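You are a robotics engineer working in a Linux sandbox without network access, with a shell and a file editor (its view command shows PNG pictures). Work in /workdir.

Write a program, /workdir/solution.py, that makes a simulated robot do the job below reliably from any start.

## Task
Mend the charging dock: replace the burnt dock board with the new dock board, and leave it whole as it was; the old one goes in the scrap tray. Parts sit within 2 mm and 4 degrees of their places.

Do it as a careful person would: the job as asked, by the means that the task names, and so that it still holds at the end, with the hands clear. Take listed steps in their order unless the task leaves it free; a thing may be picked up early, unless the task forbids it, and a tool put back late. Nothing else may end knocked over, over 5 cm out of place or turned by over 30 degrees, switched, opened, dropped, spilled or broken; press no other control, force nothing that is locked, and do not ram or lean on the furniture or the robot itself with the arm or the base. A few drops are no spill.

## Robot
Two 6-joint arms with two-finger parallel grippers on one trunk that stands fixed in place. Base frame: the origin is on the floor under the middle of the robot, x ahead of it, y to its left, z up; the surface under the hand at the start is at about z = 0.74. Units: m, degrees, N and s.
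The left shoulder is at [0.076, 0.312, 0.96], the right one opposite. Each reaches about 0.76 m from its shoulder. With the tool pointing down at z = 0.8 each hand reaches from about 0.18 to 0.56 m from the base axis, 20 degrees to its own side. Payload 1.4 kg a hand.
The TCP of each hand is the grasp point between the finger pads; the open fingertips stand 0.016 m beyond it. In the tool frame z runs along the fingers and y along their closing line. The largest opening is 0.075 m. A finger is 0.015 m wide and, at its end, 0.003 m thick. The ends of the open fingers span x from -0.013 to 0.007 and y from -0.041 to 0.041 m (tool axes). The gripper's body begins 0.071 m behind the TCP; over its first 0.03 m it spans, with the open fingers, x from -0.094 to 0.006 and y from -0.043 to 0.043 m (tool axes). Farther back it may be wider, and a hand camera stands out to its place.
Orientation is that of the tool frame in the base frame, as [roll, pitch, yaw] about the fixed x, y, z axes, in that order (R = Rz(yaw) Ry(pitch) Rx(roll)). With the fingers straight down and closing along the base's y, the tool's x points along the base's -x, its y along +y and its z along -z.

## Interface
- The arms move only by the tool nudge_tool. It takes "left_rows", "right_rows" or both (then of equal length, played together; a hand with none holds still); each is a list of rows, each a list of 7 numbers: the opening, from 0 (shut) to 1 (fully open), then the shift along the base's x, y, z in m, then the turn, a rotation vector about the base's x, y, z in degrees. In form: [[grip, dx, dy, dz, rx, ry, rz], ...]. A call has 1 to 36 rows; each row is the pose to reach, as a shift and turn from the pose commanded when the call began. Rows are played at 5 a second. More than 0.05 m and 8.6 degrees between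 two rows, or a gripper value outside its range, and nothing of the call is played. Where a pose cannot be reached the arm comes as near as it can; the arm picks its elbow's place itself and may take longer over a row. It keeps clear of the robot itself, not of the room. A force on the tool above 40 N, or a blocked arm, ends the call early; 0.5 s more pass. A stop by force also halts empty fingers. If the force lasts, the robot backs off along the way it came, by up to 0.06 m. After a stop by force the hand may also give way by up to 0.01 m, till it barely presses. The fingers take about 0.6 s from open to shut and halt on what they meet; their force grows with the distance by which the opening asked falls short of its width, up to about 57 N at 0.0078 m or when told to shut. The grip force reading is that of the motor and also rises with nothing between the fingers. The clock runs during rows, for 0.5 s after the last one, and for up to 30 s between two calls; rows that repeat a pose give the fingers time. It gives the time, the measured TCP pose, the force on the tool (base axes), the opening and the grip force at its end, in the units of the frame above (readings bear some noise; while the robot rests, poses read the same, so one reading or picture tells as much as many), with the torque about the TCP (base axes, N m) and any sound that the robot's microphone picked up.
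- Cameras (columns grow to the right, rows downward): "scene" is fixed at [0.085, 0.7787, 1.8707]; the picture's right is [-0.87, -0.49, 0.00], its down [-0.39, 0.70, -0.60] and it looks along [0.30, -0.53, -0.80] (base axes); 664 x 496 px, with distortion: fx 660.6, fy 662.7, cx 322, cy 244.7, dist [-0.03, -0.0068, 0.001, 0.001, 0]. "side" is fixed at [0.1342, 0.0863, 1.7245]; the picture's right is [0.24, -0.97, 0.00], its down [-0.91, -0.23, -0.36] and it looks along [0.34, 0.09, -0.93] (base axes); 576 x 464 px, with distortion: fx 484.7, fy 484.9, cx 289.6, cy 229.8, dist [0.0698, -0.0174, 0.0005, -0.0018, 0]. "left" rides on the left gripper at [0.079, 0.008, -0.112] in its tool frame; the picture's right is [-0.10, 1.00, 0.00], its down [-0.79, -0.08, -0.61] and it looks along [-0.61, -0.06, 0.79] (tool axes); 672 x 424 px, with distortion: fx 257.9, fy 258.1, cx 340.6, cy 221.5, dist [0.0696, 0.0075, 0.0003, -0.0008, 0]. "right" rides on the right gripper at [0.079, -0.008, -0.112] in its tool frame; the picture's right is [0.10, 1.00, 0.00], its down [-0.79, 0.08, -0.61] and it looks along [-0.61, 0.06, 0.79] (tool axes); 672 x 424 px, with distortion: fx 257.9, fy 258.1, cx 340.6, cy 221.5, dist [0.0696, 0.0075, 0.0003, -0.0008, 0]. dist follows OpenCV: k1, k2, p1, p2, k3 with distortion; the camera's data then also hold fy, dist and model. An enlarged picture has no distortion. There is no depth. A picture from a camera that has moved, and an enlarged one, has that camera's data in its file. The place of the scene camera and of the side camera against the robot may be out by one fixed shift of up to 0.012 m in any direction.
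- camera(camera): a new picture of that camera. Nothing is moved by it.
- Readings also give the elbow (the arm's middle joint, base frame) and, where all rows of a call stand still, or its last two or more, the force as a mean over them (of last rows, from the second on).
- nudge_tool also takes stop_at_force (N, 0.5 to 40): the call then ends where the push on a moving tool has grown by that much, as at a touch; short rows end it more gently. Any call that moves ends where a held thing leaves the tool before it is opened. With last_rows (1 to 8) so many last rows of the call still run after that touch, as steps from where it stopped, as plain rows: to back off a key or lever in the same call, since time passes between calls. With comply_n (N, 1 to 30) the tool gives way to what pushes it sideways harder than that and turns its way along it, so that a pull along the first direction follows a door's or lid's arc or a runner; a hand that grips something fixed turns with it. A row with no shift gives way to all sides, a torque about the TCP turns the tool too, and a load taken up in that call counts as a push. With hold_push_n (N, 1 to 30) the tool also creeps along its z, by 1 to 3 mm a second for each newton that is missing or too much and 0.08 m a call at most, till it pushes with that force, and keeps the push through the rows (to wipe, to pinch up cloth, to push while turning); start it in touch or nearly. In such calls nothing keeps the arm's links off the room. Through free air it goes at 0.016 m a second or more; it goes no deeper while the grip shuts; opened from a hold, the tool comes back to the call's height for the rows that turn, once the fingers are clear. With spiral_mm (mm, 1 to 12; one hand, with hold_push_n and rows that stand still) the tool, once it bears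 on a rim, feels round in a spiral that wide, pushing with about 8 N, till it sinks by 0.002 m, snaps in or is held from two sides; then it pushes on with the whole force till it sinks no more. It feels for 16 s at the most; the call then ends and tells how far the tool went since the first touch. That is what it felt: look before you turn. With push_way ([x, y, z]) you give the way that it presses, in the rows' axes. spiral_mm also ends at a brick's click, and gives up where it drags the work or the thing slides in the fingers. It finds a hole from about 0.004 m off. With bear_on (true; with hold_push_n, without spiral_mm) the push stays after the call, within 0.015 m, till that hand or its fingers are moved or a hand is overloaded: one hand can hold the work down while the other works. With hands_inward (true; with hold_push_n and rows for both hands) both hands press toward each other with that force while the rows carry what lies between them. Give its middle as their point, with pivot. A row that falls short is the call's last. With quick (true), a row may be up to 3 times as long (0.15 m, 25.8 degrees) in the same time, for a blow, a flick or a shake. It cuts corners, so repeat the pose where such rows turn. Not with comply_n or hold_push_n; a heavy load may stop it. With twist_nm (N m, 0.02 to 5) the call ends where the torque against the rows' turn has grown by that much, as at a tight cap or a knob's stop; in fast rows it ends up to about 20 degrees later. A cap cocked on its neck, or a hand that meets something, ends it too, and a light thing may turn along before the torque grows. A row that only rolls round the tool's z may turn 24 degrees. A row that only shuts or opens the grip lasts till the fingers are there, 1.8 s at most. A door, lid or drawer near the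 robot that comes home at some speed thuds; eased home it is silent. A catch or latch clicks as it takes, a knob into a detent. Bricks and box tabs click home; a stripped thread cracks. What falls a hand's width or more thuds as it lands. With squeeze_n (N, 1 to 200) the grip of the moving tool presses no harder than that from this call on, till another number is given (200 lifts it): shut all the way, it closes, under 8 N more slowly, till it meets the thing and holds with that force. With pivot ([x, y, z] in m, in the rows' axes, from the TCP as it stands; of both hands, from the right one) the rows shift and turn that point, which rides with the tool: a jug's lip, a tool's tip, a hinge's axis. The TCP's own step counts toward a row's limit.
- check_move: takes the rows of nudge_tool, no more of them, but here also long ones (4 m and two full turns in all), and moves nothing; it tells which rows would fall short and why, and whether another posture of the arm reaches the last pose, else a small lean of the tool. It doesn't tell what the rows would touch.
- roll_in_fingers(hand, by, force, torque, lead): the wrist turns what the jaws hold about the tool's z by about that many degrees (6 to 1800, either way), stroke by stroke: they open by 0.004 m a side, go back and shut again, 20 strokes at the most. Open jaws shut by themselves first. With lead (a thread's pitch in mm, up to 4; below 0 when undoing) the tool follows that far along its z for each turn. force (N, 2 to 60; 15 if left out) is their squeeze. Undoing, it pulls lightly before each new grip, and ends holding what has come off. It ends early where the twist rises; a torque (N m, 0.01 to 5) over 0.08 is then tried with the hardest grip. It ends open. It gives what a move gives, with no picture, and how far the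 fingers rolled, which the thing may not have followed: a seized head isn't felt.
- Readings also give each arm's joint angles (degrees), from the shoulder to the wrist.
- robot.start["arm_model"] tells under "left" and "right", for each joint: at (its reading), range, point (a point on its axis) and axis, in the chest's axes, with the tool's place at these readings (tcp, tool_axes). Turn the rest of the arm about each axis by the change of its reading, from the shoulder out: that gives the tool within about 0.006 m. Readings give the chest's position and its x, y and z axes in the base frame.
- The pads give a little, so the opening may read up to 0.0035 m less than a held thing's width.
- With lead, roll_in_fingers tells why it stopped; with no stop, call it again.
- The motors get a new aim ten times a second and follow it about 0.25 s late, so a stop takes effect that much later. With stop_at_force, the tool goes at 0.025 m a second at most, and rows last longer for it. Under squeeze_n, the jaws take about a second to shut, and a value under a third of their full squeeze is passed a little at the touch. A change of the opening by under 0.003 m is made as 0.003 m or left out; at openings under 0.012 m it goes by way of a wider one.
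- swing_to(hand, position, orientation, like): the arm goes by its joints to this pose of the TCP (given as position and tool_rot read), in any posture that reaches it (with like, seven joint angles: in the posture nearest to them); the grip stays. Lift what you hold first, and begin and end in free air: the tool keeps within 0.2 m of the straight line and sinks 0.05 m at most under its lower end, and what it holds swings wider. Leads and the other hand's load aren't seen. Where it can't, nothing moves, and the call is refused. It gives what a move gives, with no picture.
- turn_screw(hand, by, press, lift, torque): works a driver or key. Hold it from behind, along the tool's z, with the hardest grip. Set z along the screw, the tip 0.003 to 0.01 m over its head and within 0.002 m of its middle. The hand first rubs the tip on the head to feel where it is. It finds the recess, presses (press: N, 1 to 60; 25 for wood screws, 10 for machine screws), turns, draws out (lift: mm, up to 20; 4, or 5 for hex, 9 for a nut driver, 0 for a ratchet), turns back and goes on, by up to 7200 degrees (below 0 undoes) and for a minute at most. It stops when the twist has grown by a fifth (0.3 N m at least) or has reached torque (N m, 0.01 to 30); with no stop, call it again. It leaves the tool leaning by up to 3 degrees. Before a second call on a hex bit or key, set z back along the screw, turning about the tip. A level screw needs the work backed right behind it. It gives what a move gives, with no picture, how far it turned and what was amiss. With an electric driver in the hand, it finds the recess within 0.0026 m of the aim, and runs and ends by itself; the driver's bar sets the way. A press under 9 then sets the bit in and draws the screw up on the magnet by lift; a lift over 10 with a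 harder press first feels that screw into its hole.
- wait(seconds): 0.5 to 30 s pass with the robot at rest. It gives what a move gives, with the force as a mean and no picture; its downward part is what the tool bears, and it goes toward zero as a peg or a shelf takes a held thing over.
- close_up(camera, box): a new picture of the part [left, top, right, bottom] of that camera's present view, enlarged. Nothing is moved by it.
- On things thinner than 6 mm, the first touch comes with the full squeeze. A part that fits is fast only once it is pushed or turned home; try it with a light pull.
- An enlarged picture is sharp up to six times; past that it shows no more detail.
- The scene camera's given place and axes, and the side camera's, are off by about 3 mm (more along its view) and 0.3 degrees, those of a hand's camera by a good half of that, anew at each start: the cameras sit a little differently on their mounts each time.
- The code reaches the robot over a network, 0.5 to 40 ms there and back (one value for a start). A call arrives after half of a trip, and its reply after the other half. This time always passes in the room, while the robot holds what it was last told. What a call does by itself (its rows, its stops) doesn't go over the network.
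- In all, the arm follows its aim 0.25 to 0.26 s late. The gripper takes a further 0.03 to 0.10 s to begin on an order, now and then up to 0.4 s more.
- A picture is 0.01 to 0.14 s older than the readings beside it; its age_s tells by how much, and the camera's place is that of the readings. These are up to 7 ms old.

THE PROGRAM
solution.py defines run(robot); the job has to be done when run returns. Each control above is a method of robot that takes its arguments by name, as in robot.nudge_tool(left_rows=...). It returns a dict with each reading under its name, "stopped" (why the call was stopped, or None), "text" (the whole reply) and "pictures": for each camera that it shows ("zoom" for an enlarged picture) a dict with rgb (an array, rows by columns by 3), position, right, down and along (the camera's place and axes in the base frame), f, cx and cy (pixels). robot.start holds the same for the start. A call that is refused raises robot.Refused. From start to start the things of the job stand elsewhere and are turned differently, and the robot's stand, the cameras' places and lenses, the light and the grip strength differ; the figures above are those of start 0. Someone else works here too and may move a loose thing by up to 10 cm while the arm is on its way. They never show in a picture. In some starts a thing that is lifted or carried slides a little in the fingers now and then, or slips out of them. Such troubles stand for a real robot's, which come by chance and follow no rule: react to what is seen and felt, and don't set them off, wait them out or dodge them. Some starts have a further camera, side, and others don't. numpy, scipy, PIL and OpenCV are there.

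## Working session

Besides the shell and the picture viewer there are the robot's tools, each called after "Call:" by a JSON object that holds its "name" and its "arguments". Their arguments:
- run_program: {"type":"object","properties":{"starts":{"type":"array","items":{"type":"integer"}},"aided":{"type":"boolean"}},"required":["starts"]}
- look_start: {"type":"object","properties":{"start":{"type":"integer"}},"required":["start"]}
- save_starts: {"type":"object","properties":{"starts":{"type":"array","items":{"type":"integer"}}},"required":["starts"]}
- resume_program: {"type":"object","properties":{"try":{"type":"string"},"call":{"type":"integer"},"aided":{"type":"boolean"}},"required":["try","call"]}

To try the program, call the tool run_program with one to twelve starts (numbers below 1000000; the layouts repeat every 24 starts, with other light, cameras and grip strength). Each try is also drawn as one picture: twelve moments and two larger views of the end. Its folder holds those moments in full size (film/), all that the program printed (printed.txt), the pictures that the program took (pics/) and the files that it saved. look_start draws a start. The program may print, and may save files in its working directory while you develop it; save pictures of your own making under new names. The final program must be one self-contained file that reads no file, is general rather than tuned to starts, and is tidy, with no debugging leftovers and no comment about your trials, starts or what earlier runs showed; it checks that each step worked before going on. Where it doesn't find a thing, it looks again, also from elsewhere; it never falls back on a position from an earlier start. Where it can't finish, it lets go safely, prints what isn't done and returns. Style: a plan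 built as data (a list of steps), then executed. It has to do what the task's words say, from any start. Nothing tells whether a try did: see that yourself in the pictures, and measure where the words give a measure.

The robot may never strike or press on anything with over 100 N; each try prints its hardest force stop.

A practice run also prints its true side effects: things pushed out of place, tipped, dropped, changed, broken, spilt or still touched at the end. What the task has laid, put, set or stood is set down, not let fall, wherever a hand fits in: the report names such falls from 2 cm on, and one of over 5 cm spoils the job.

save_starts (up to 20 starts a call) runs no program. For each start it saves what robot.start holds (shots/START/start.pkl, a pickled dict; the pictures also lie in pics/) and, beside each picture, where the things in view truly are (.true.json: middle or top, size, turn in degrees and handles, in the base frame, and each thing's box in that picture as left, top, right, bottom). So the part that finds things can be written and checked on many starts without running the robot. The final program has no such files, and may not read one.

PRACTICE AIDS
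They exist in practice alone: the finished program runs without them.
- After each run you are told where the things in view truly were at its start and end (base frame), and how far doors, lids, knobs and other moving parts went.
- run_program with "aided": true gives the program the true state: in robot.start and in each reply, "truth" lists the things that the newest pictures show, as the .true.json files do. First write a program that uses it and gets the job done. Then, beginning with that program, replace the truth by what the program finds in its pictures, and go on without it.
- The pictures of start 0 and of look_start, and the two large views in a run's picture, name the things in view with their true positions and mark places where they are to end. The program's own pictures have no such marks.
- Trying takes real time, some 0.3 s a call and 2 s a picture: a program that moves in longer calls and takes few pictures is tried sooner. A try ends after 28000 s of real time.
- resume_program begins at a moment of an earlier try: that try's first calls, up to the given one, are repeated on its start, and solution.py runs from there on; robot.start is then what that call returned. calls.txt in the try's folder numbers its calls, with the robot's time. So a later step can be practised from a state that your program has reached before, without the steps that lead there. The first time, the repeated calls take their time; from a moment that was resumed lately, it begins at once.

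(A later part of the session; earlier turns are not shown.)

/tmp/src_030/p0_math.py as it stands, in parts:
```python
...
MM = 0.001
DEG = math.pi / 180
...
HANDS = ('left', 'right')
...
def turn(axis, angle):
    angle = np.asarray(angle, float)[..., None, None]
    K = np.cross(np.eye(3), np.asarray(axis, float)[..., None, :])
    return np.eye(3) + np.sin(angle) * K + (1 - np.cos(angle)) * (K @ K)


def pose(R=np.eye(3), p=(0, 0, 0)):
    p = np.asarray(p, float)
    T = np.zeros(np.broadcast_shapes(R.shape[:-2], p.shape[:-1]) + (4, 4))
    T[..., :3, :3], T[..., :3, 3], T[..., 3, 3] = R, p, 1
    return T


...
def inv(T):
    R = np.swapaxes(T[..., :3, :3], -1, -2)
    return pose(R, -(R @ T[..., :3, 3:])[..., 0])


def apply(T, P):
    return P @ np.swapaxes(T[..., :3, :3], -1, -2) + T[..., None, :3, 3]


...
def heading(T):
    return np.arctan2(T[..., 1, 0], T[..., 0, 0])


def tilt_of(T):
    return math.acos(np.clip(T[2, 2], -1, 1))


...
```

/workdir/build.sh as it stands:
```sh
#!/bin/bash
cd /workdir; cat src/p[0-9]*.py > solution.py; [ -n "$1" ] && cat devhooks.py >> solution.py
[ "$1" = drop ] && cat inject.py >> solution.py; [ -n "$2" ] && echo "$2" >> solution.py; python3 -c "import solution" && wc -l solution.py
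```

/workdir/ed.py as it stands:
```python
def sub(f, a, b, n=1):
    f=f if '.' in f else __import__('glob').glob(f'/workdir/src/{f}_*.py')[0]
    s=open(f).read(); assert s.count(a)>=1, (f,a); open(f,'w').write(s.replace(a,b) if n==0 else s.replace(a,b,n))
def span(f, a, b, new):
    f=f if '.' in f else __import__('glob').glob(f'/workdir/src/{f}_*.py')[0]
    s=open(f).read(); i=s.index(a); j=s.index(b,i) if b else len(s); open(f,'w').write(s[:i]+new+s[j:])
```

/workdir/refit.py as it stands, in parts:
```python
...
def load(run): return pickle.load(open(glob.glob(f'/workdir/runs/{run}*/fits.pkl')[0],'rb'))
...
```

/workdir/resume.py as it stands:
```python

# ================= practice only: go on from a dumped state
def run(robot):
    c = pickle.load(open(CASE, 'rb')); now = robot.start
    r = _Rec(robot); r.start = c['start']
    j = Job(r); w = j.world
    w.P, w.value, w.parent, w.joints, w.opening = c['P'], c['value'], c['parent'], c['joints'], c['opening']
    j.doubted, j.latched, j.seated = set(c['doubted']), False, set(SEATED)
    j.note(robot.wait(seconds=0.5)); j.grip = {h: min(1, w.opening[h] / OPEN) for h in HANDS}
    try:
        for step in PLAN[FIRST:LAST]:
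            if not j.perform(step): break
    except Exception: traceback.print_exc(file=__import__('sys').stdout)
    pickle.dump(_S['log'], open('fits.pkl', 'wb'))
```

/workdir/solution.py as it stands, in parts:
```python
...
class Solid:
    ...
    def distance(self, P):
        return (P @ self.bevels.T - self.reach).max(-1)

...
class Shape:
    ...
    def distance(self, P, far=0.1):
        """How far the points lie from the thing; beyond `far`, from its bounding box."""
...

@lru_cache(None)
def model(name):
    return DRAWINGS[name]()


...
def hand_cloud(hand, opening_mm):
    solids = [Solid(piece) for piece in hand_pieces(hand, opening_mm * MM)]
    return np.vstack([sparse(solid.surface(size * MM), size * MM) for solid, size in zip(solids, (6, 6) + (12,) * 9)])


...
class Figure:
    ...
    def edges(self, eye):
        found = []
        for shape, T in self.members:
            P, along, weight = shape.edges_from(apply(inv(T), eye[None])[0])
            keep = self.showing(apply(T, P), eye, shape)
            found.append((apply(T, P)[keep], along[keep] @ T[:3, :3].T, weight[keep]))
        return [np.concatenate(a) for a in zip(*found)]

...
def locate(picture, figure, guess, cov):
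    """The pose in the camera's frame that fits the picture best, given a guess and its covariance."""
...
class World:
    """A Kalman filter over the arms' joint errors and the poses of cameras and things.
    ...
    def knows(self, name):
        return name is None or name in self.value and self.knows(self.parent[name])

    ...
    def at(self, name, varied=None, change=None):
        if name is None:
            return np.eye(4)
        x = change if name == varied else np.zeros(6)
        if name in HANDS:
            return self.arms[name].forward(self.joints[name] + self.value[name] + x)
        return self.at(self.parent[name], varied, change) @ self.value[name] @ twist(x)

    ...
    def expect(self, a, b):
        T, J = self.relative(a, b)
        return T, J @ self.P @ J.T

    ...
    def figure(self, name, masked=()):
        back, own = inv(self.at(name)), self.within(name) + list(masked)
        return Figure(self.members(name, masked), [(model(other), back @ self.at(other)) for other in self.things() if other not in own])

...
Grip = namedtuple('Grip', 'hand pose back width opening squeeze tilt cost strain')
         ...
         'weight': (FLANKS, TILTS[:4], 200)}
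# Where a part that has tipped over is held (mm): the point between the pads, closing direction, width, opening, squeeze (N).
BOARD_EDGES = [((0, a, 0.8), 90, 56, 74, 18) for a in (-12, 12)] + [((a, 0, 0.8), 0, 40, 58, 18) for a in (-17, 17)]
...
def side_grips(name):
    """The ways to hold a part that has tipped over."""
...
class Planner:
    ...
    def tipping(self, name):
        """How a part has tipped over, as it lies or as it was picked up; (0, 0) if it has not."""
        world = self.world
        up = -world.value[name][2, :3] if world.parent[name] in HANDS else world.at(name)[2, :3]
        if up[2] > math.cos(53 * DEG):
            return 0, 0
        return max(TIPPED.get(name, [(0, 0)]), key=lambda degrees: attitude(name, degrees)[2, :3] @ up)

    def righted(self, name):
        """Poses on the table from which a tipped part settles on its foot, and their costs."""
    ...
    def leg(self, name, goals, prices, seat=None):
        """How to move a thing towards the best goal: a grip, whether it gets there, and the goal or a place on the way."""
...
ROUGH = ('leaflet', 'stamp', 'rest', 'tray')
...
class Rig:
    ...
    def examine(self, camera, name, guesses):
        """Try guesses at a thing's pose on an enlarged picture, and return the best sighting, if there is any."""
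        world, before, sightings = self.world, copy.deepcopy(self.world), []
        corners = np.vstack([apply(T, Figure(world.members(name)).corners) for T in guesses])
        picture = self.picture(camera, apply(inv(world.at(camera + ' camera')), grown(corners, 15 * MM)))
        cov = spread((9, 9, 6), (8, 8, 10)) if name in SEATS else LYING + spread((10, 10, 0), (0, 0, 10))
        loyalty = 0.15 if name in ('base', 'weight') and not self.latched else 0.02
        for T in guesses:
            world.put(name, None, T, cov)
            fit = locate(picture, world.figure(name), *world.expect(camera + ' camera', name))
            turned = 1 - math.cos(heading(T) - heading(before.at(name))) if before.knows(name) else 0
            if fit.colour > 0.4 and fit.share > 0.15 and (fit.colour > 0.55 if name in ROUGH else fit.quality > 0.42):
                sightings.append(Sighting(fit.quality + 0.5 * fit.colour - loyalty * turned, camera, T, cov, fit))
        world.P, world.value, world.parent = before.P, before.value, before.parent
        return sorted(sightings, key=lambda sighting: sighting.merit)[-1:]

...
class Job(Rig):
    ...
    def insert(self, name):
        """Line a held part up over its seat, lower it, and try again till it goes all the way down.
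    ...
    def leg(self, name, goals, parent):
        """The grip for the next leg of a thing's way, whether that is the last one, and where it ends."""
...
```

```bash
cd /workdir && cat > /tmp/e.py <<'E'
import sys; sys.path.insert(0,'/workdir'); from ed import *
span('p5', "# Where a part that has tipped over is held", "@lru_cache(None)\ndef grips", '''# Where a part that has tipped over is held (mm): the point between the pads, closing axis, width, opening; and a cost.
BOARD_EDGES = [((0, a, 0.8), X, 56, 74, 0) for a in (-12, 12)] + [((a, 0, 0.8), Y, 40, 58, 0) for a in (-17, 17)]
COVER_BACK = [((0, 9.4, z), *span, 0) for z in (34, 44) for span in ((X, 55.6, 75), (Y, 10.2, 28))]
COVER_RIM = [((x, y, 6.2), Z, 12.4, 34, 8) for x, y in ((0, -25), (0, 24), (-51, 0), (51, 0))]
SIDE_HOLDS = {'cover': (COVER_BACK + COVER_RIM, 200), 'new board': (BOARD_EDGES, 18), 'burnt board': (BOARD_EDGES, 18)}


''')
span('p5', '''    found = []
    for hand, (point, way, width, opening, squeeze), flip, tilt in itertools.product(HANDS, SIDE_HOLDS''', "@lru_cache(None)\ndef pulls", '''    holds, squeeze = SIDE_HOLDS[name]
    found = []
    for hand, (point, axis, width, opening, cost), sign, tilt in itertools.product(HANDS, holds, (1, -1), range(0, 360, 6)):
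        across = np.roll(axis, 1)
        R = np.c_[across, sign * axis, sign * np.cross(across, axis)] @ turn(Y, tilt * DEG)
        T = pose(R, (point - R @ (1, 0, 11)) * MM)
        if -0.51 < R[2, 2] < 0.64 and model(name).distance(apply(T, hand_cloud(hand, opening))).min() > 4 * MM:
            found.append(Grip(hand, T, -Z, width * MM, opening * MM, squeeze, 0, cost, 0))
    return found


''')
sub('p6', """            fit = locate(picture, world.figure(name), *world.expect(camera + ' camera', name))
            turned = 1 - math.cos(heading(T) - heading(before.at(name))) if before.knows(name) else 0
            if fit.colour > 0.4 and fit.share > 0.15 and (fit.colour > 0.55 if name in ROUGH else fit.quality > 0.42):
""", """            guess, doubt = world.expect(camera + ' camera', name)
            fit = locate(picture, world.figure(name), guess, doubt)
            turned = 1 - math.cos(heading(T) - heading(before.at(name))) if before.knows(name) else 0
            plausible = fit.colour > 0.4 and fit.share > 0.15 and tilt_of(inv(guess) @ fit.pose) < 25 * DEG
            if plausible and (fit.colour > 0.55 if name in ROUGH else fit.quality > 0.42):
""")
E
cat ed.py; python3 /tmp/e.py; ./build.sh; sed -n 1,111p src/p0_math.py; cat > t27.py <<'E'
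import pickle, sys, time
from solution import *
np.set_printoptions(precision=1, suppress=True, linewidth=200)
c = pickle.load(open('runs/030_start43/case02.pkl','rb'))
w = World(c['start']); w.P, w.value, w.parent, w.joints, w.opening = c['P'], c['value'], c['parent'], c['joints'], c['opening']
p = Planner(w); print(p.tipping('cover'))
print(Counter((round(g.width*1000), g.hand) for g in side_grips('cover')), Counter((round(g.width*1000), g.hand) for g in side_grips('new board')))
t=time.time()
poses, prices = p.righted('cover')
g, last, place = p.leg('cover', poses, prices)
print(g.hand, g.width, last, w.at('cover') @ g.pose, place[:3,3], heading(place)/DEG, tilt_of(place)/DEG, place @ g.pose, time.time()-t)
E
python3 t27.py
```

```text
def sub(f, a, b, n=1):
    f=f if '.' in f else __import__('glob').glob(f'/workdir/src/{f}_*.py')[0]
    s=open(f).read(); assert s.count(a)>=1, (f,a); open(f,'w').write(s.replace(a,b) if n==0 else s.replace(a,b,n))
def span(f, a, b, new):
    f=f if '.' in f else __import__('glob').glob(f'/workdir/src/{f}_*.py')[0]
    s=open(f).read(); i=s.index(a); j=s.index(b,i) if b else len(s); open(f,'w').write(s[:i]+new+s[j:])
2076 solution.py
"""Mend the charging dock: swap its burnt board for the new one.

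The dock is a stack: base, board, steel weight, push-fit cover. Every thing is found by fitting
its model to the pictures; one filter holds the things' poses together with the errors of the
arms and cameras. The job itself is the list PLAN at the end of this file.
Units are metres and radians, except in the models (mm) and where degrees are named.
"""
import contextlib
import copy
import itertools
import math
from collections import Counter, namedtuple
from functools import lru_cache

import cv2
import numpy as np
from scipy.spatial import ConvexHull, cKDTree
from scipy.spatial.transform import Rotation

MM = 0.001
DEG = math.pi / 180
TABLE = 0.74
HANDS = ('left', 'right')
OPEN = 0.075
X, Y, Z = np.eye(3)
DOWN = np.diag([-1.0, 1.0, -1.0])


class Mishap(Exception):
    """Something went wrong that another attempt may put right."""


# ---------------------------------------------------------------- poses (all take stacks, too)

def norm(v):
    return np.linalg.norm(v, axis=-1)


def unit(v):
    return v / np.maximum(norm(v), 1e-12)[..., None]


def turn(axis, angle):
    angle = np.asarray(angle, float)[..., None, None]
    K = np.cross(np.eye(3), np.asarray(axis, float)[..., None, :])
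    return np.eye(3) + np.sin(angle) * K + (1 - np.cos(angle)) * (K @ K)


def pose(R=np.eye(3), p=(0, 0, 0)):
    p = np.asarray(p, float)
    T = np.zeros(np.broadcast_shapes(R.shape[:-2], p.shape[:-1]) + (4, 4))
    T[..., :3, :3], T[..., :3, 3], T[..., 3, 3] = R, p, 1
    return T


def shift(x=0.0, y=0.0, z=0.0):
    return pose(p=np.stack(np.broadcast_arrays(x, y, z), -1))


def flat(x, y, yaw, z=TABLE):
    return shift(x, y, z) @ pose(turn(Z, yaw))


def inv(T):
    R = np.swapaxes(T[..., :3, :3], -1, -2)
    return pose(R, -(R @ T[..., :3, 3:])[..., 0])


def apply(T, P):
    return P @ np.swapaxes(T[..., :3, :3], -1, -2) + T[..., None, :3, 3]


def twist(x):
    return pose(turn(unit(x[..., 3:]), norm(x[..., 3:])), x[..., :3])


def rotvec(R):
    return Rotation.from_matrix(R).as_rotvec()


def between(A, B):
    """The shift and turn that lead from pose A to pose B, in A's axes."""
    T = inv(A) @ B
    return np.concatenate([T[..., :3, 3], rotvec(T[..., :3, :3])], -1)


def heading(T):
    return np.arctan2(T[..., 1, 0], T[..., 0, 0])


def tilt_of(T):
    return math.acos(np.clip(T[2, 2], -1, 1))


def raised(T, height):
    return shift(z=height) @ T


def wrap(angle, period=2 * math.pi):
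    return (angle + period / 2) % period - period / 2


def spread(mm, degrees):
    """A covariance from standard deviations along and about three axes."""
    return np.diag(np.concatenate([np.ones(3) * mm * MM, np.ones(3) * degrees * DEG]) ** 2)


def thin(count, most):
    """At most so many evenly spread indices."""
    return np.linspace(0, count - 1, min(count, most)).round().astype(int)

(-106, 0)
Counter({(12, 'left'): 226, (12, 'right'): 226, (56, 'left'): 52, (56, 'right'): 52, (10, 'left'): 34, (10, 'right'): 34}) Counter({(56, 'left'): 96, (40, 'left'): 96, (56, 'right'): 96, (40, 'right'): 96})
left 0.012400000000000001 False [[-0.3  0.9 -0.1  0.5]
 [ 0.8  0.2 -0.6  0. ]
 [-0.6 -0.3 -0.8  0.8]
 [ 0.   0.   0.   1. ]] [0.4 0.3 0.8] 29.999999999999996 106.0 [[-0.6 -0.5  0.6  0.4]
 [-0.5  0.8  0.1  0.4]
 [-0.6 -0.3 -0.8  0.8]
 [ 0.   0.   0.   1. ]] 12.63810420036316
```

```bash
cd /workdir && sed -n 92,112p runs/030_start43/calls.txt | cut -c1-110; grep -n "DROP 1" -A8 runs/030_start43/printed.txt | cut -c1-160; ./build.sh dev; cat resume.py >> solution.py; echo "CASE, SEATED, FIRST, LAST, ATTEMPTS = '/workdir/runs/030_start43/case01.pkl', [], 3, 4, 4" >> solution.py
```

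```text
92 126.0 s camera
93 126.4 s camera
94 126.4 s close_up
95 126.4 s camera
96 126.5 s close_up
97 127.8 s close_up
98 131.1 s close_up
99 138.7 s close_up
100 145.8 s close_up
101 150.2 s nudge_tool
102 150.3 s close_up
103 152.5 s close_up
104 156.6 s nudge_tool
105 156.7 s camera
106 156.7 s camera
107 159.1 s wait
108 159.1 s camera
109 159.2 s camera
110 159.7 s camera
111 159.7 s close_up
112 159.7 s camera
83:DROP 1 cover over row 1 high 31
84-  drive failed c86 left (456,39,86.6 y-170.4 t179.6) F[0.0, -0.2, 1.0] q [28.5 62.6 44.  72.2 87.6 39.6] lead [ 0.  -0.2 -0.1  0.1 -0.1  0. ] w0.0
85-While trying to set the cover aside: a move was stopped (injected drop)
86-  fingers c88 left (0.075,) -> 75.0 0.0N
87-  travel c90 left (251,330,230.3 y155.0 t179.4) err [ 0.7 -0.   0.3]
88-  TRUTH side cover [523.  53. 763.] -80.0 106
89-  TRUTH scene cover [523.  53. 763.] -80.0 106
90-  examine #38 side cover n13 at (495,50,31.3 y-80.8 t106.0) t204 merit 0.92 q0.48 s1.00 c0.89 (495,50,28.5 y-80.1 t105.0)
91-  examine #39 scene cover n33 at (445,37,10.2 y-80.3 t0.0) t213 merit 0.94 q0.68 s0.70 c0.53 (495,47,16.8 y-80.2 t106.3)
2150 solution.py
```

Call:
{"name": "resume_program", "arguments": {"try": "030_start43", "call": 90, "aided": true}}

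```text
start 43: the program ran to its end; ended at 413 s after 152 calls; force stops 0; side effects: dock burnt is still touched; picture: runs/031_start43/film.png
truly, at the start (base frame, m): dock base middle [0.455, 0.043, 0.75], turned -80.0 degrees; new dock board middle [0.478, 0.274, 0.758], turned 68.0 degrees; dock cover middle [0.455, 0.043, 0.781], turned -80.0 degrees; burnt dock board middle [0.455, 0.043, 0.759], turned -80.0 degrees; dock scrap top [0.525, -0.27, 0.744], turned -93.0 degrees; rubber stamp middle [0.325, 0.0, 0.779], turned -86.0 degrees; board rest middle [0.44, 0.228, 0.747], turned -50.0 degrees; scrap tray middle [0.525, -0.27, 0.754], turned -93.0 degrees
truly, at the end (base frame, m): dock base middle [0.455, 0.044, 0.75], turned -80.0 degrees; new dock board middle [0.478, 0.274, 0.758], turned 68.0 degrees; steel weight middle [0.455, 0.044, 0.756], turned -80.0 degrees; dock cover middle [0.362, 0.374, 0.763], turned 30.0 degrees; burnt dock board middle [0.455, 0.044, 0.759], turned -80.0 degrees; dock scrap top [0.525, -0.27, 0.744], turned -93.0 degrees; rubber stamp middle [0.325, 0.0, 0.779], turned -86.0 degrees; board rest middle [0.44, 0.228, 0.747], turned -50.0 degrees; leaflet middle [0.734, 0.035, 0.873], turned -89.0 degrees; scrap tray middle [0.525, -0.27, 0.754], turned -93.0 degrees
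0.7 t11.6)
  examine #59 side cover n2 at (368,373,-0.0 y21.3 t0.0) t461
  see#59 c130 side cover ok q0.66 s0.60 c0.72 inn [  0.5   0.2  -0.5  -5.8 -10.1  -0.5] sd [ 9.6  9.6  7.8  8.   8.  10. ] (453,43,-0.2 y100.7 t10.4) err [  88.6 -335.8    7.1] 70.7 tt106 [  -3.9   10.1  -10.4  -13.6    9.  -178.7]
  travel c131 left (448,51,130.9 y94.9 t163.8) err [0.8 1.  1.4]
  examine #60 left cover n8 at (453,44,-8.2 y100.7 t10.4) t466 merit 0.89 q0.53 s0.60 c0.73 (440,26,-16.8 y99.1 t6.3)
  see#60 c132 left cover ok q0.53 s0.60 c0.73 inn [-16.5  16.7  -4.6   5.5  15.   -0.8] sd [22.7 22.5 14.3 16.1 16.1 20.1] (444,33,-15.3 y99.3 t5.7) err [  81.3 -337.9   -7.6] 69.3 tt106 [  5.1  -0.3 -25.5  -8.8  -1.4 179.4]
  see#61 c133 left base ok q0.65 s0.87 c0.90 inn [-6.8  1.3  8.   0.6  0.8 -0.2] sd [10.7 10.3  6.3  1.6  1.6  1.8] (444,39,0.0 y-80.3 t0.0) err [-11.4  -4.3   0.2] -0.3 tt0 
  travel c134 left (249,331,230.8 y154.8 t179.6) err [-0.8  1.   1.4]
  find cover True in ['side', 'scene'] bar 0.9 t469
  leg cover left tilt 0 w56 goal True (260,170,0.0 y90.0 t0.0) t471
  fingers c137 left (0.075,) -> 74.7 0.1N
  travel c138 left (431,40,113.9 y-170.6 t173.5) err [-1.1 -0.4 -1.8]
  see#64 c139 left cover ok q0.53 s0.87 c0.67 inn [  9.   -2.2 -10.4   6.9  -6.    0.5] sd [9.4 8.8 4.1 4.  2.8 1.7] (445,28,6.3 y99.5 t6.9) err [  86.  -344.2   14. ] 69.5 tt106 [ 10.8  -1.   -3.9  -3.7  10.2 179.3]
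  settle c141 left (446,32,96.6 y-170.9 t err [ 0.5 -0.4 -0.1] 0.2 F[-2.5, 1.5, -1.2]
  see#65 c142 left cover ok q0.58 s0.77 c0.67 inn [ 3.2 -0.1  4.9 -0.1 -0.2  0.1] sd [4.6 5.  2.8 1.  1.  0.8] (445,27,6.2 y99.6 t6.8) err [  86.5 -344.8   13.9] 69.6 tt106 [ 11.3  -0.7  -4.   -3.7   9.9 179.4]
  settle c144 left (446,28,79.9 y-170.7 t err [ 1.6 -1.9  3.3] 0.7 F[4.0, -2.0, -0.2]
  see#66 c145 left cover ok q0.61 s0.64 c0.70 inn [-0.3  1.7 -0.8  0.9  0.4  0. ] sd [2.1 2.3 1.4 0.5 0.5 0.5] (446,27,6.2 y99.7 t6.9) err [  86.7 -345.    13.8] 69.7 tt106 [ 11.5  -0.7  -4.   -3.8  10.  179.4]
  settle c146 left (442,29,58.3 y-170.6 t err [-0.6 -0.1 -0.4] 0.2 F[-0.3, -0.1, 1.1]
  see#67 c147 left cover ok q0.53 s0.61 c0.63 inn [ 0.7  0.  -2.8 -0.6 -0.2  0.1] sd [1.6 1.7 1.1 0.4 0.4 0.4] (445,28,6.3 y99.7 t7.0) err [  86.3 -344.4   13.9] 69.7 tt106 [ 11.1  -0.9  -3.9  -4.   10.2 179.4]
  settle c150 left (442,32,58.1 y-170.4 t err [-0.4  2.2 -0.7] 0.2 F[1.2, -1.1, -1.4]
  fingers c151 left (0.0, 200) -> 6.9 55.5N
While trying to set the cover aside: the fingers have not got the cover
```

```bash
cd /workdir && cut -c1-230 runs/031_start43/printed.txt | sed -E 's/ sd \[[^]]*\]//' | head -90
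```

```text
STEP set the cover aside c0 t149
  examine #3 side cover n13 at (495,50,31.3 y-80.4 t106.0) t158 merit 0.92 q0.48 s1.00 c0.90 (495,50,30.6 y-80.1 t105.0)
  examine #4 scene cover n33 at (445,37,10.2 y-80.3 t0.0) t169 merit 0.97 q0.69 s0.70 c0.56 (492,39,26.5 y-80.8 t103.3)
  examine #5 scene cover n2 at (511,71,0.1 y-82.0 t0.0) t174
  examine #6 side cover n27 at (445,37,10.2 y-80.3 t0.0) t184 merit 0.79 q0.56 s0.82 c0.54 (452,42,13.1 y100.3 t16.9)
  see#6 c6 scene cover ok q0.69 s0.70 c0.56 inn [-0.3  3.6  4.9  2.7 -1.4 -2. ] (489,38,29.7 y-80.8 t103.4) err [ -4.  -10.3  -0.4] -0.8 tt106 [   5.9   43.7   19.5 -103.4   -0.6   -1.7]
  travel c7 left (509,57,125.3 y95.2 t156.1) err [-2.6  3.   0.4]
  examine #7 left cover n8 at (492,42,23.3 y-80.8 t103.4) t193 merit 1.11 q0.66 s0.99 c0.90 (485,40,30.6 y-80.7 t106.1)
  see#7 c8 left cover ok q0.66 s0.99 c0.90 inn [-10.9  10.8   4.5  -2.7  -0.4   1.1] (485,38,32.0 y-80.9 t106.0) err [ -8.9 -10.9   0.5] -0.9 tt106 [   5.2   39.5   21.8 -106.    -0.    -0.9]
  see#8 c9 left base ok q0.54 s1.00 c0.88 inn [ 4.1  0.9  0.1  0.4 -0.4  0.1] (445,36,0.0 y-80.1 t0.0) err [-10.3  -7.2   0.2] -0.1 tt0 
  travel c10 left (251,330,227.6 y154.2 t179.8) err [ 0.4 -0.  -2.5]
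  find cover True in ['side', 'scene'] bar 0.9 t198
  leg cover left tilt 0 w12 goal False (373,348,31.3 y30.0 t106.0) t212
  fingers c11 left (0.034,) -> 33.6 0.1N
  travel c12 left (507,85,109.9 y110.4 t140.7) err [1.4 0.1 2.1]
  see#9 c13 left cover ok q0.60 s1.00 c0.88 inn [-1.4  0.8 -0.4  0.3  0.1  0.5] (483,41,31.6 y-80.5 t106.4) err [-10.5  -6.9  -0.1] -0.5 tt106 [   1.4   38.9   21.4 -106.4    0.3   -0.5]
  settle c15 left (503,73,94.5 y111.1 t err [ 0.7 -0.1  2.2] 0.2 F[-1.3, 0.3, -0.5]
  see#10 c16 left cover ok q0.63 s1.00 c0.86 inn [-0.  -0.2  1.1 -0.2 -0.  -0.4] (483,41,31.6 y-80.5 t106.4) err [-10.6  -6.9  -0.1] -0.5 tt106 [   1.4   38.9   21.4 -106.4    0.3   -0.6]
  settle c18 left (499,61,73.9 y111.2 t err [-1.2  0.  -3. ] 0.5 F[-3.6, 0.6, 0.4]
  see#11 c19 left cover ok q0.60 s1.00 c0.87 inn [ 0.1  0.2 -1.3  0.1  0.1  0.2] (483,41,31.6 y-80.5 t106.4) err [-10.5  -7.   -0.1] -0.5 tt106 [   1.4   38.9   21.4 -106.4    0.3   -0.6]
  settle c20 left (498,50,64.3 y111.2 t err [0.4 0.2 1.4] 0.1 F[2.4, 0.0, -0.4]
  see#12 c21 left cover ok q0.61 s1.00 c0.77 inn [ 0.8 -0.5  0.5 -0.1  0.2 -0.1] (483,41,31.6 y-80.6 t106.4) err [-10.6  -6.9  -0.1] -0.6 tt106 [   1.4   38.9   21.4 -106.4    0.3   -0.6]
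  fingers c22 left (0.0, 200) -> 12.3 55.0N
  settle c23 left (497,51,72.5 y111.5 t err [ 0.8  0.3 -0.4] 0.3 F[-0.2, -0.1, -1.1]
  settle c24 left (498,51,86.0 y111.2 t err [1.3 0.2 1.2] 0.4 F[0.8, 0.3, -1.4]
  settle c25 left (495,50,99.8 y111.2 t err [-1.6 -0.7 -1. ] 0.1 F[-0.1, 0.2, -0.7]
  see#13 c26 left cover ok q0.65 s0.86 c0.78 inn [-0.6  0.3 -0.9  0.5 -0.1  0.1] (481,41,68.6 y-80.6 t105.9) err [-10.   -6.2   1.1] -0.6 tt106 
  leg cover left tilt 0 w12 goal False (373,348,31.3 y30.0 t106.0) t242
  travel c28 left (360,358,89.0 y-138.5 t141.3) err [ 1.1 -0.7  1.5]
  see#14 c29 left cover ok q0.59 s0.87 c0.82 inn [ 0.3  0.2 -0.2 -0.5 -0.1  0.1] (374,348,57.6 y29.9 t106.1) err [-4.1 -0.7 -0. ] -0.1 tt106 
  settle c31 left (360,358,67.8 y-138.4 t err [ 1.4 -0.1 -1. ] 0.5 F[-0.5, 0.6, -0.8]
  lower c32 cover [-0.4  0.  -0.  -0.1  0.  -0.2] F[-3.9, -0.5, 7.6]
  bear c33 left 0 F[-1.0, 0.2, 1.2] [358.  358.  803.1] w12.0
  fingers c34 left (0.034,) -> 33.9 0.0N
  settle c35 left (335,354,93.6 y-138.1 t err [ 0.8 -0.3  1.3] 0.2 F[1.7, -1.1, -0.8]
  travel c36 left (248,330,229.2 y154.9 t179.7) err [-1.7 -0.2 -0.8]
  examine #17 side cover n9 at (379,350,31.0 y-152.4 t124.0) t285 merit 0.87 q0.54 s1.00 c0.75 (379,351,29.2 y-150.2 t105.5)
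  examine #18 side cover n33 at (445,36,10.2 y-80.0 t0.0) t299 merit 0.96 q0.59 s0.99 c0.75 (457,46,-13.7 y100.4 t3.9)
  examine #19 scene cover n10 at (369,348,31.0 y55.6 t124.0) t306 merit 0.63 q0.44 s1.00 c0.46 (365,358,-1.3 y-148.8 t14.2)
  examine #20 scene cover n2 at (350,295,54.9 y-115.5 t120.0) t309
  see#20 c42 side cover ok q0.59 s0.99 c0.75 inn [  8.3 -13.5 -23.9   1.3  -3.7   0.5] (454,43,8.6 y100.4 t3.8) err [  93.4 -333.3   16.4] 70.4 tt106 [  -4.8   10.7   -1.6   -5.6   -2.1 -179.4]
  travel c43 left (451,51,138.2 y95.3 t163.9) err [ 0.3 -0.7  0.6]
  examine #21 left cover n8 at (454,43,0.7 y100.4 t3.8) t314 merit 0.89 q0.58 s0.65 c0.71 (446,34,-9.9 y-79.5 t5.4)
  see#21 c44 left cover ok q0.58 s0.65 c0.71 inn [  7.8 -10.1 -10.3   1.5   1.8   0. ] (450,35,-7.5 y-79.3 t5.4) err [  87.9 -341.4    0.2] -109.3 tt106 [  1.7   4.5 -17.7   0.7   5.3   0.6]
  see#22 c45 left base ok q0.67 s0.90 c0.91 inn [ 0.   4.2  3.   0.3 -0.2  0.4] (445,36,0.0 y-79.9 t0.0) err [-9.8 -6.6  0.2] 0.1 tt0 
  travel c46 left (249,329,231.3 y154.5 t179.6) err [ 1.1 -0.3  2. ]
  find cover True in ['side', 'scene'] bar 0.9 t318
  leg cover right tilt 16 w56 goal True (360,-190,0.0 y-90.0 t0.0) t318
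  fingers c47 right (0.075,) -> 75.0 0.1N
  travel c48 right (452,22,116.3 y-171.1 t162.3) err [-2.1 -1.9 -0.1]
  see#23 c49 right cover ok q0.47 s0.79 c0.62 inn [-2.9  2.1 -9.7 -0.5 -5.6 -0.1] (446,45,5.6 y-79.4 t1.6) err [  83.9 -330.    13.4] -109.4 tt106 [-6.2  0.2 -4.7 -0.1  1.6  0.2]
  settle c50 right (453,45,96.1 y-169.9 t err [-0.7  1.  -0.7] 0.5 F[-2.6, -3.0, -0.1]
  see#24 c51 right cover ok q0.44 s0.79 c0.60 inn [ 0.7  1.5 -4.   0.3 -0.3 -0.1] (445,43,5.7 y-79.4 t1.1) err [  83.6 -331.9   13.5] -109.4 tt106 [-4.7  0.2 -4.5 -0.   1.1  0.2]
  settle c53 right (454,42,76.6 y-169.6 t err [ 0.6 -1.  -0.4] 0.3 F[-2.1, -2.1, -0.6]
  see#25 c54 right cover ok q0.47 s0.80 c0.58 inn [ 0.7 -0.1  3.3  0.3 -0.1 -0.1] (445,42,5.8 y-79.5 t1.0) err [  83.6 -332.7   13.6] -109.5 tt106 [-3.9  0.2 -4.4 -0.1  1.   0.2]
  settle c56 right (452,42,58.1 y-169.7 t err [-1.1 -0.7 -1. ] 0.2 F[-0.5, 1.1, -0.3]
  see#26 c57 right cover ok q0.39 s0.77 c0.51 inn [ 0.2  0.1  0.5 -0.1  0.1 -0.1] (445,42,5.8 y-79.5 t0.9) err [  83.6 -332.9   13.6] -109.5 tt106 [-3.7  0.2 -4.4 -0.1  0.9  0.2]
  settle c58 right (453,42,58.7 y-169.7 t err [ 0.3 -0.2 -0.4] 0.1 F[-1.4, -1.3, -0.1]
  fingers c59 right (0.0, 200) -> 0.0 39.0N
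While trying to set the cover aside: the fingers have not got the cover
  fingers c61 right (0.075,) -> 75.0 0.0N
  travel c63 right (251,-330,230.2 y-154.9 t179.6) err [ 0.5 -0.1  0.2]
  examine #29 side cover n32 at (446,38,10.2 y-79.8 t0.0) t350 merit 0.90 q0.55 s0.82 c0.71 (454,43,-5.1 y-79.6 t5.5)
  examine #30 side cover n8 at (384,365,54.9 y-32.9 t120.0) t354 merit 0.72 q0.52 s0.89 c0.47 (356,391,23.0 y29.5 t138.4)
  examine #31 scene cover n10 at (369,348,31.0 y55.9 t124.0) t358 merit 0.82 q0.51 s1.00 c0.65 (377,341,24.6 y-146.8 t104.7)
  examine #32 side cover n2 at (369,373,-0.0 y21.1 t0.1) t360
  see#32 c69 side cover ok q0.55 s0.82 c0.71 inn [ -4.    8.7 -15.3  -5.5   0.8   0.2] (453,41,9.4 y-79.6 t5.6) err [  93.5 -332.7   17.1] -109.6 tt106 [-2.1  7.1 -0.8 -5.5  0.8  0.2]
  travel c70 left (458,50,134.7 y95.2 t163.8) err [ 0.9 -3.1 -1.5]
  examine #33 left cover n8 at (453,42,1.4 y-79.6 t5.6) t364 merit 0.91 q0.56 s0.68 c0.71 (445,29,-15.9 y-79.8 t5.1)
  see#33 c71 left cover ok q0.56 s0.68 c0.71 inn [ 12.2  -8.4 -18.    5.3  -5.9  -0.4] (447,31,-14.2 y-79.6 t4.9) err [  84.1 -340.6   -6.5] -109.6 tt106 [  7.7  -1.1 -24.4   0.   -4.9   0.1]
  see#34 c72 left base ok q0.62 s0.89 c0.90 inn [-1.4  1.8  2.2  0.   0.1  0.1] (446,39,0.0 y-79.6 t0.0) err [-8.6 -4.4  0.2] 0.4 tt0 
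  travel c73 left (249,330,231.5 y154.4 t179.9) err [ 1.3 -0.2  1.2]
  find cover True in ['side', 'scene'] bar 0.9 t367
  leg cover left tilt 0 w56 goal True (280,170,0.0 y-60.0 t0.0) t369
  fingers c76 left (0.075,) -> 75.0 0.0N
  travel c77 left (454,44,114.7 y-170.2 t175.1) err [0.9 1.5 0.3]
  see#37 c78 left cover ok q0.53 s0.88 c0.60 inn [-6.5  4.8 -7.1  0.5  4.6 -0. ] (446,28,4.8 y-79.9 t2.4) err [  83.5 -344.8   12.7] -109.9 tt106 [10.1 -2.6 -5.4 -0.4 -2.3 -0.1]
  settle c79 left (456,35,94.8 y-170.1 t err [0.5 1.  0.1] 0.2 F[-3.1, 1.1, -0.3]
  see#38 c80 left cover ok q0.53 s0.84 c0.58 inn [-1.   0.7 -0.2  1.3  0.5  0.1] (445,29,4.9 y-80.2 t2.3) err [  82.5 -343.7   12.7] -110.2 tt106 [ 9.3 -2.8 -5.3 -0.1 -2.3 -0.2]
  settle c82 left (454,34,74.7 y-170.2 t err [-0.1  0.8 -0.1] 0.2 F[-1.6, 1.1, 0.1]
  see#39 c83 left cover ok q0.44 s0.82 c0.57 inn [ 0.8 -1.3 -2.1  0.7  0.1  0. ] (444,30,4.9 y-80.3 t2.4) err [  82.  -343.1   12.8] -110.3 tt106 [ 8.7 -3.  -5.3 -0.1 -2.4 -0.2]
  settle c85 left (456,34,58.2 y-170.2 t err [1.5 0.3 1.4] 0.3 F[2.6, -0.8, 0.1]
  see#40 c86 left cover ok q0.46 s0.79 c0.59 inn [-4.7  3.8 -4.2  2.3  1.2  0.5] (446,33,3.0 y-79.9 t2.5) err [  82.7 -340.5   10.8] -109.9 tt106 [ 5.3  0.1 -7.2  2.1 -1.4  0.4]
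  settle c89 left (455,36,56.1 y-169.8 t err [0.7 0.6 0.8] 0.2 F[2.6, -1.8, -0.2]
  fingers c90 left (0.0, 200) -> 0.0 42.7N
While trying to set the cover aside: the fingers have not got the cover
  fingers c92 left (0.075,) -> 75.0 0.1N
  travel c94 left (251,327,232.7 y155.2 t179.7) err [ 1.  -2.9  2.7]
  examine #43 scene cover n10 at (374,336,31.3 y31.8 t106.0) t392 merit 1.05 q0.73 s1.00 c0.69 (377,342,23.2 y28.9 t105.1)
  examine #44 side cover n7 at (383,365,54.9 y-32.7 t120.0) t395 merit 0.67 q0.43 s1.00 c0.54 (367,369,34.5 y27.5 t119.2)
```

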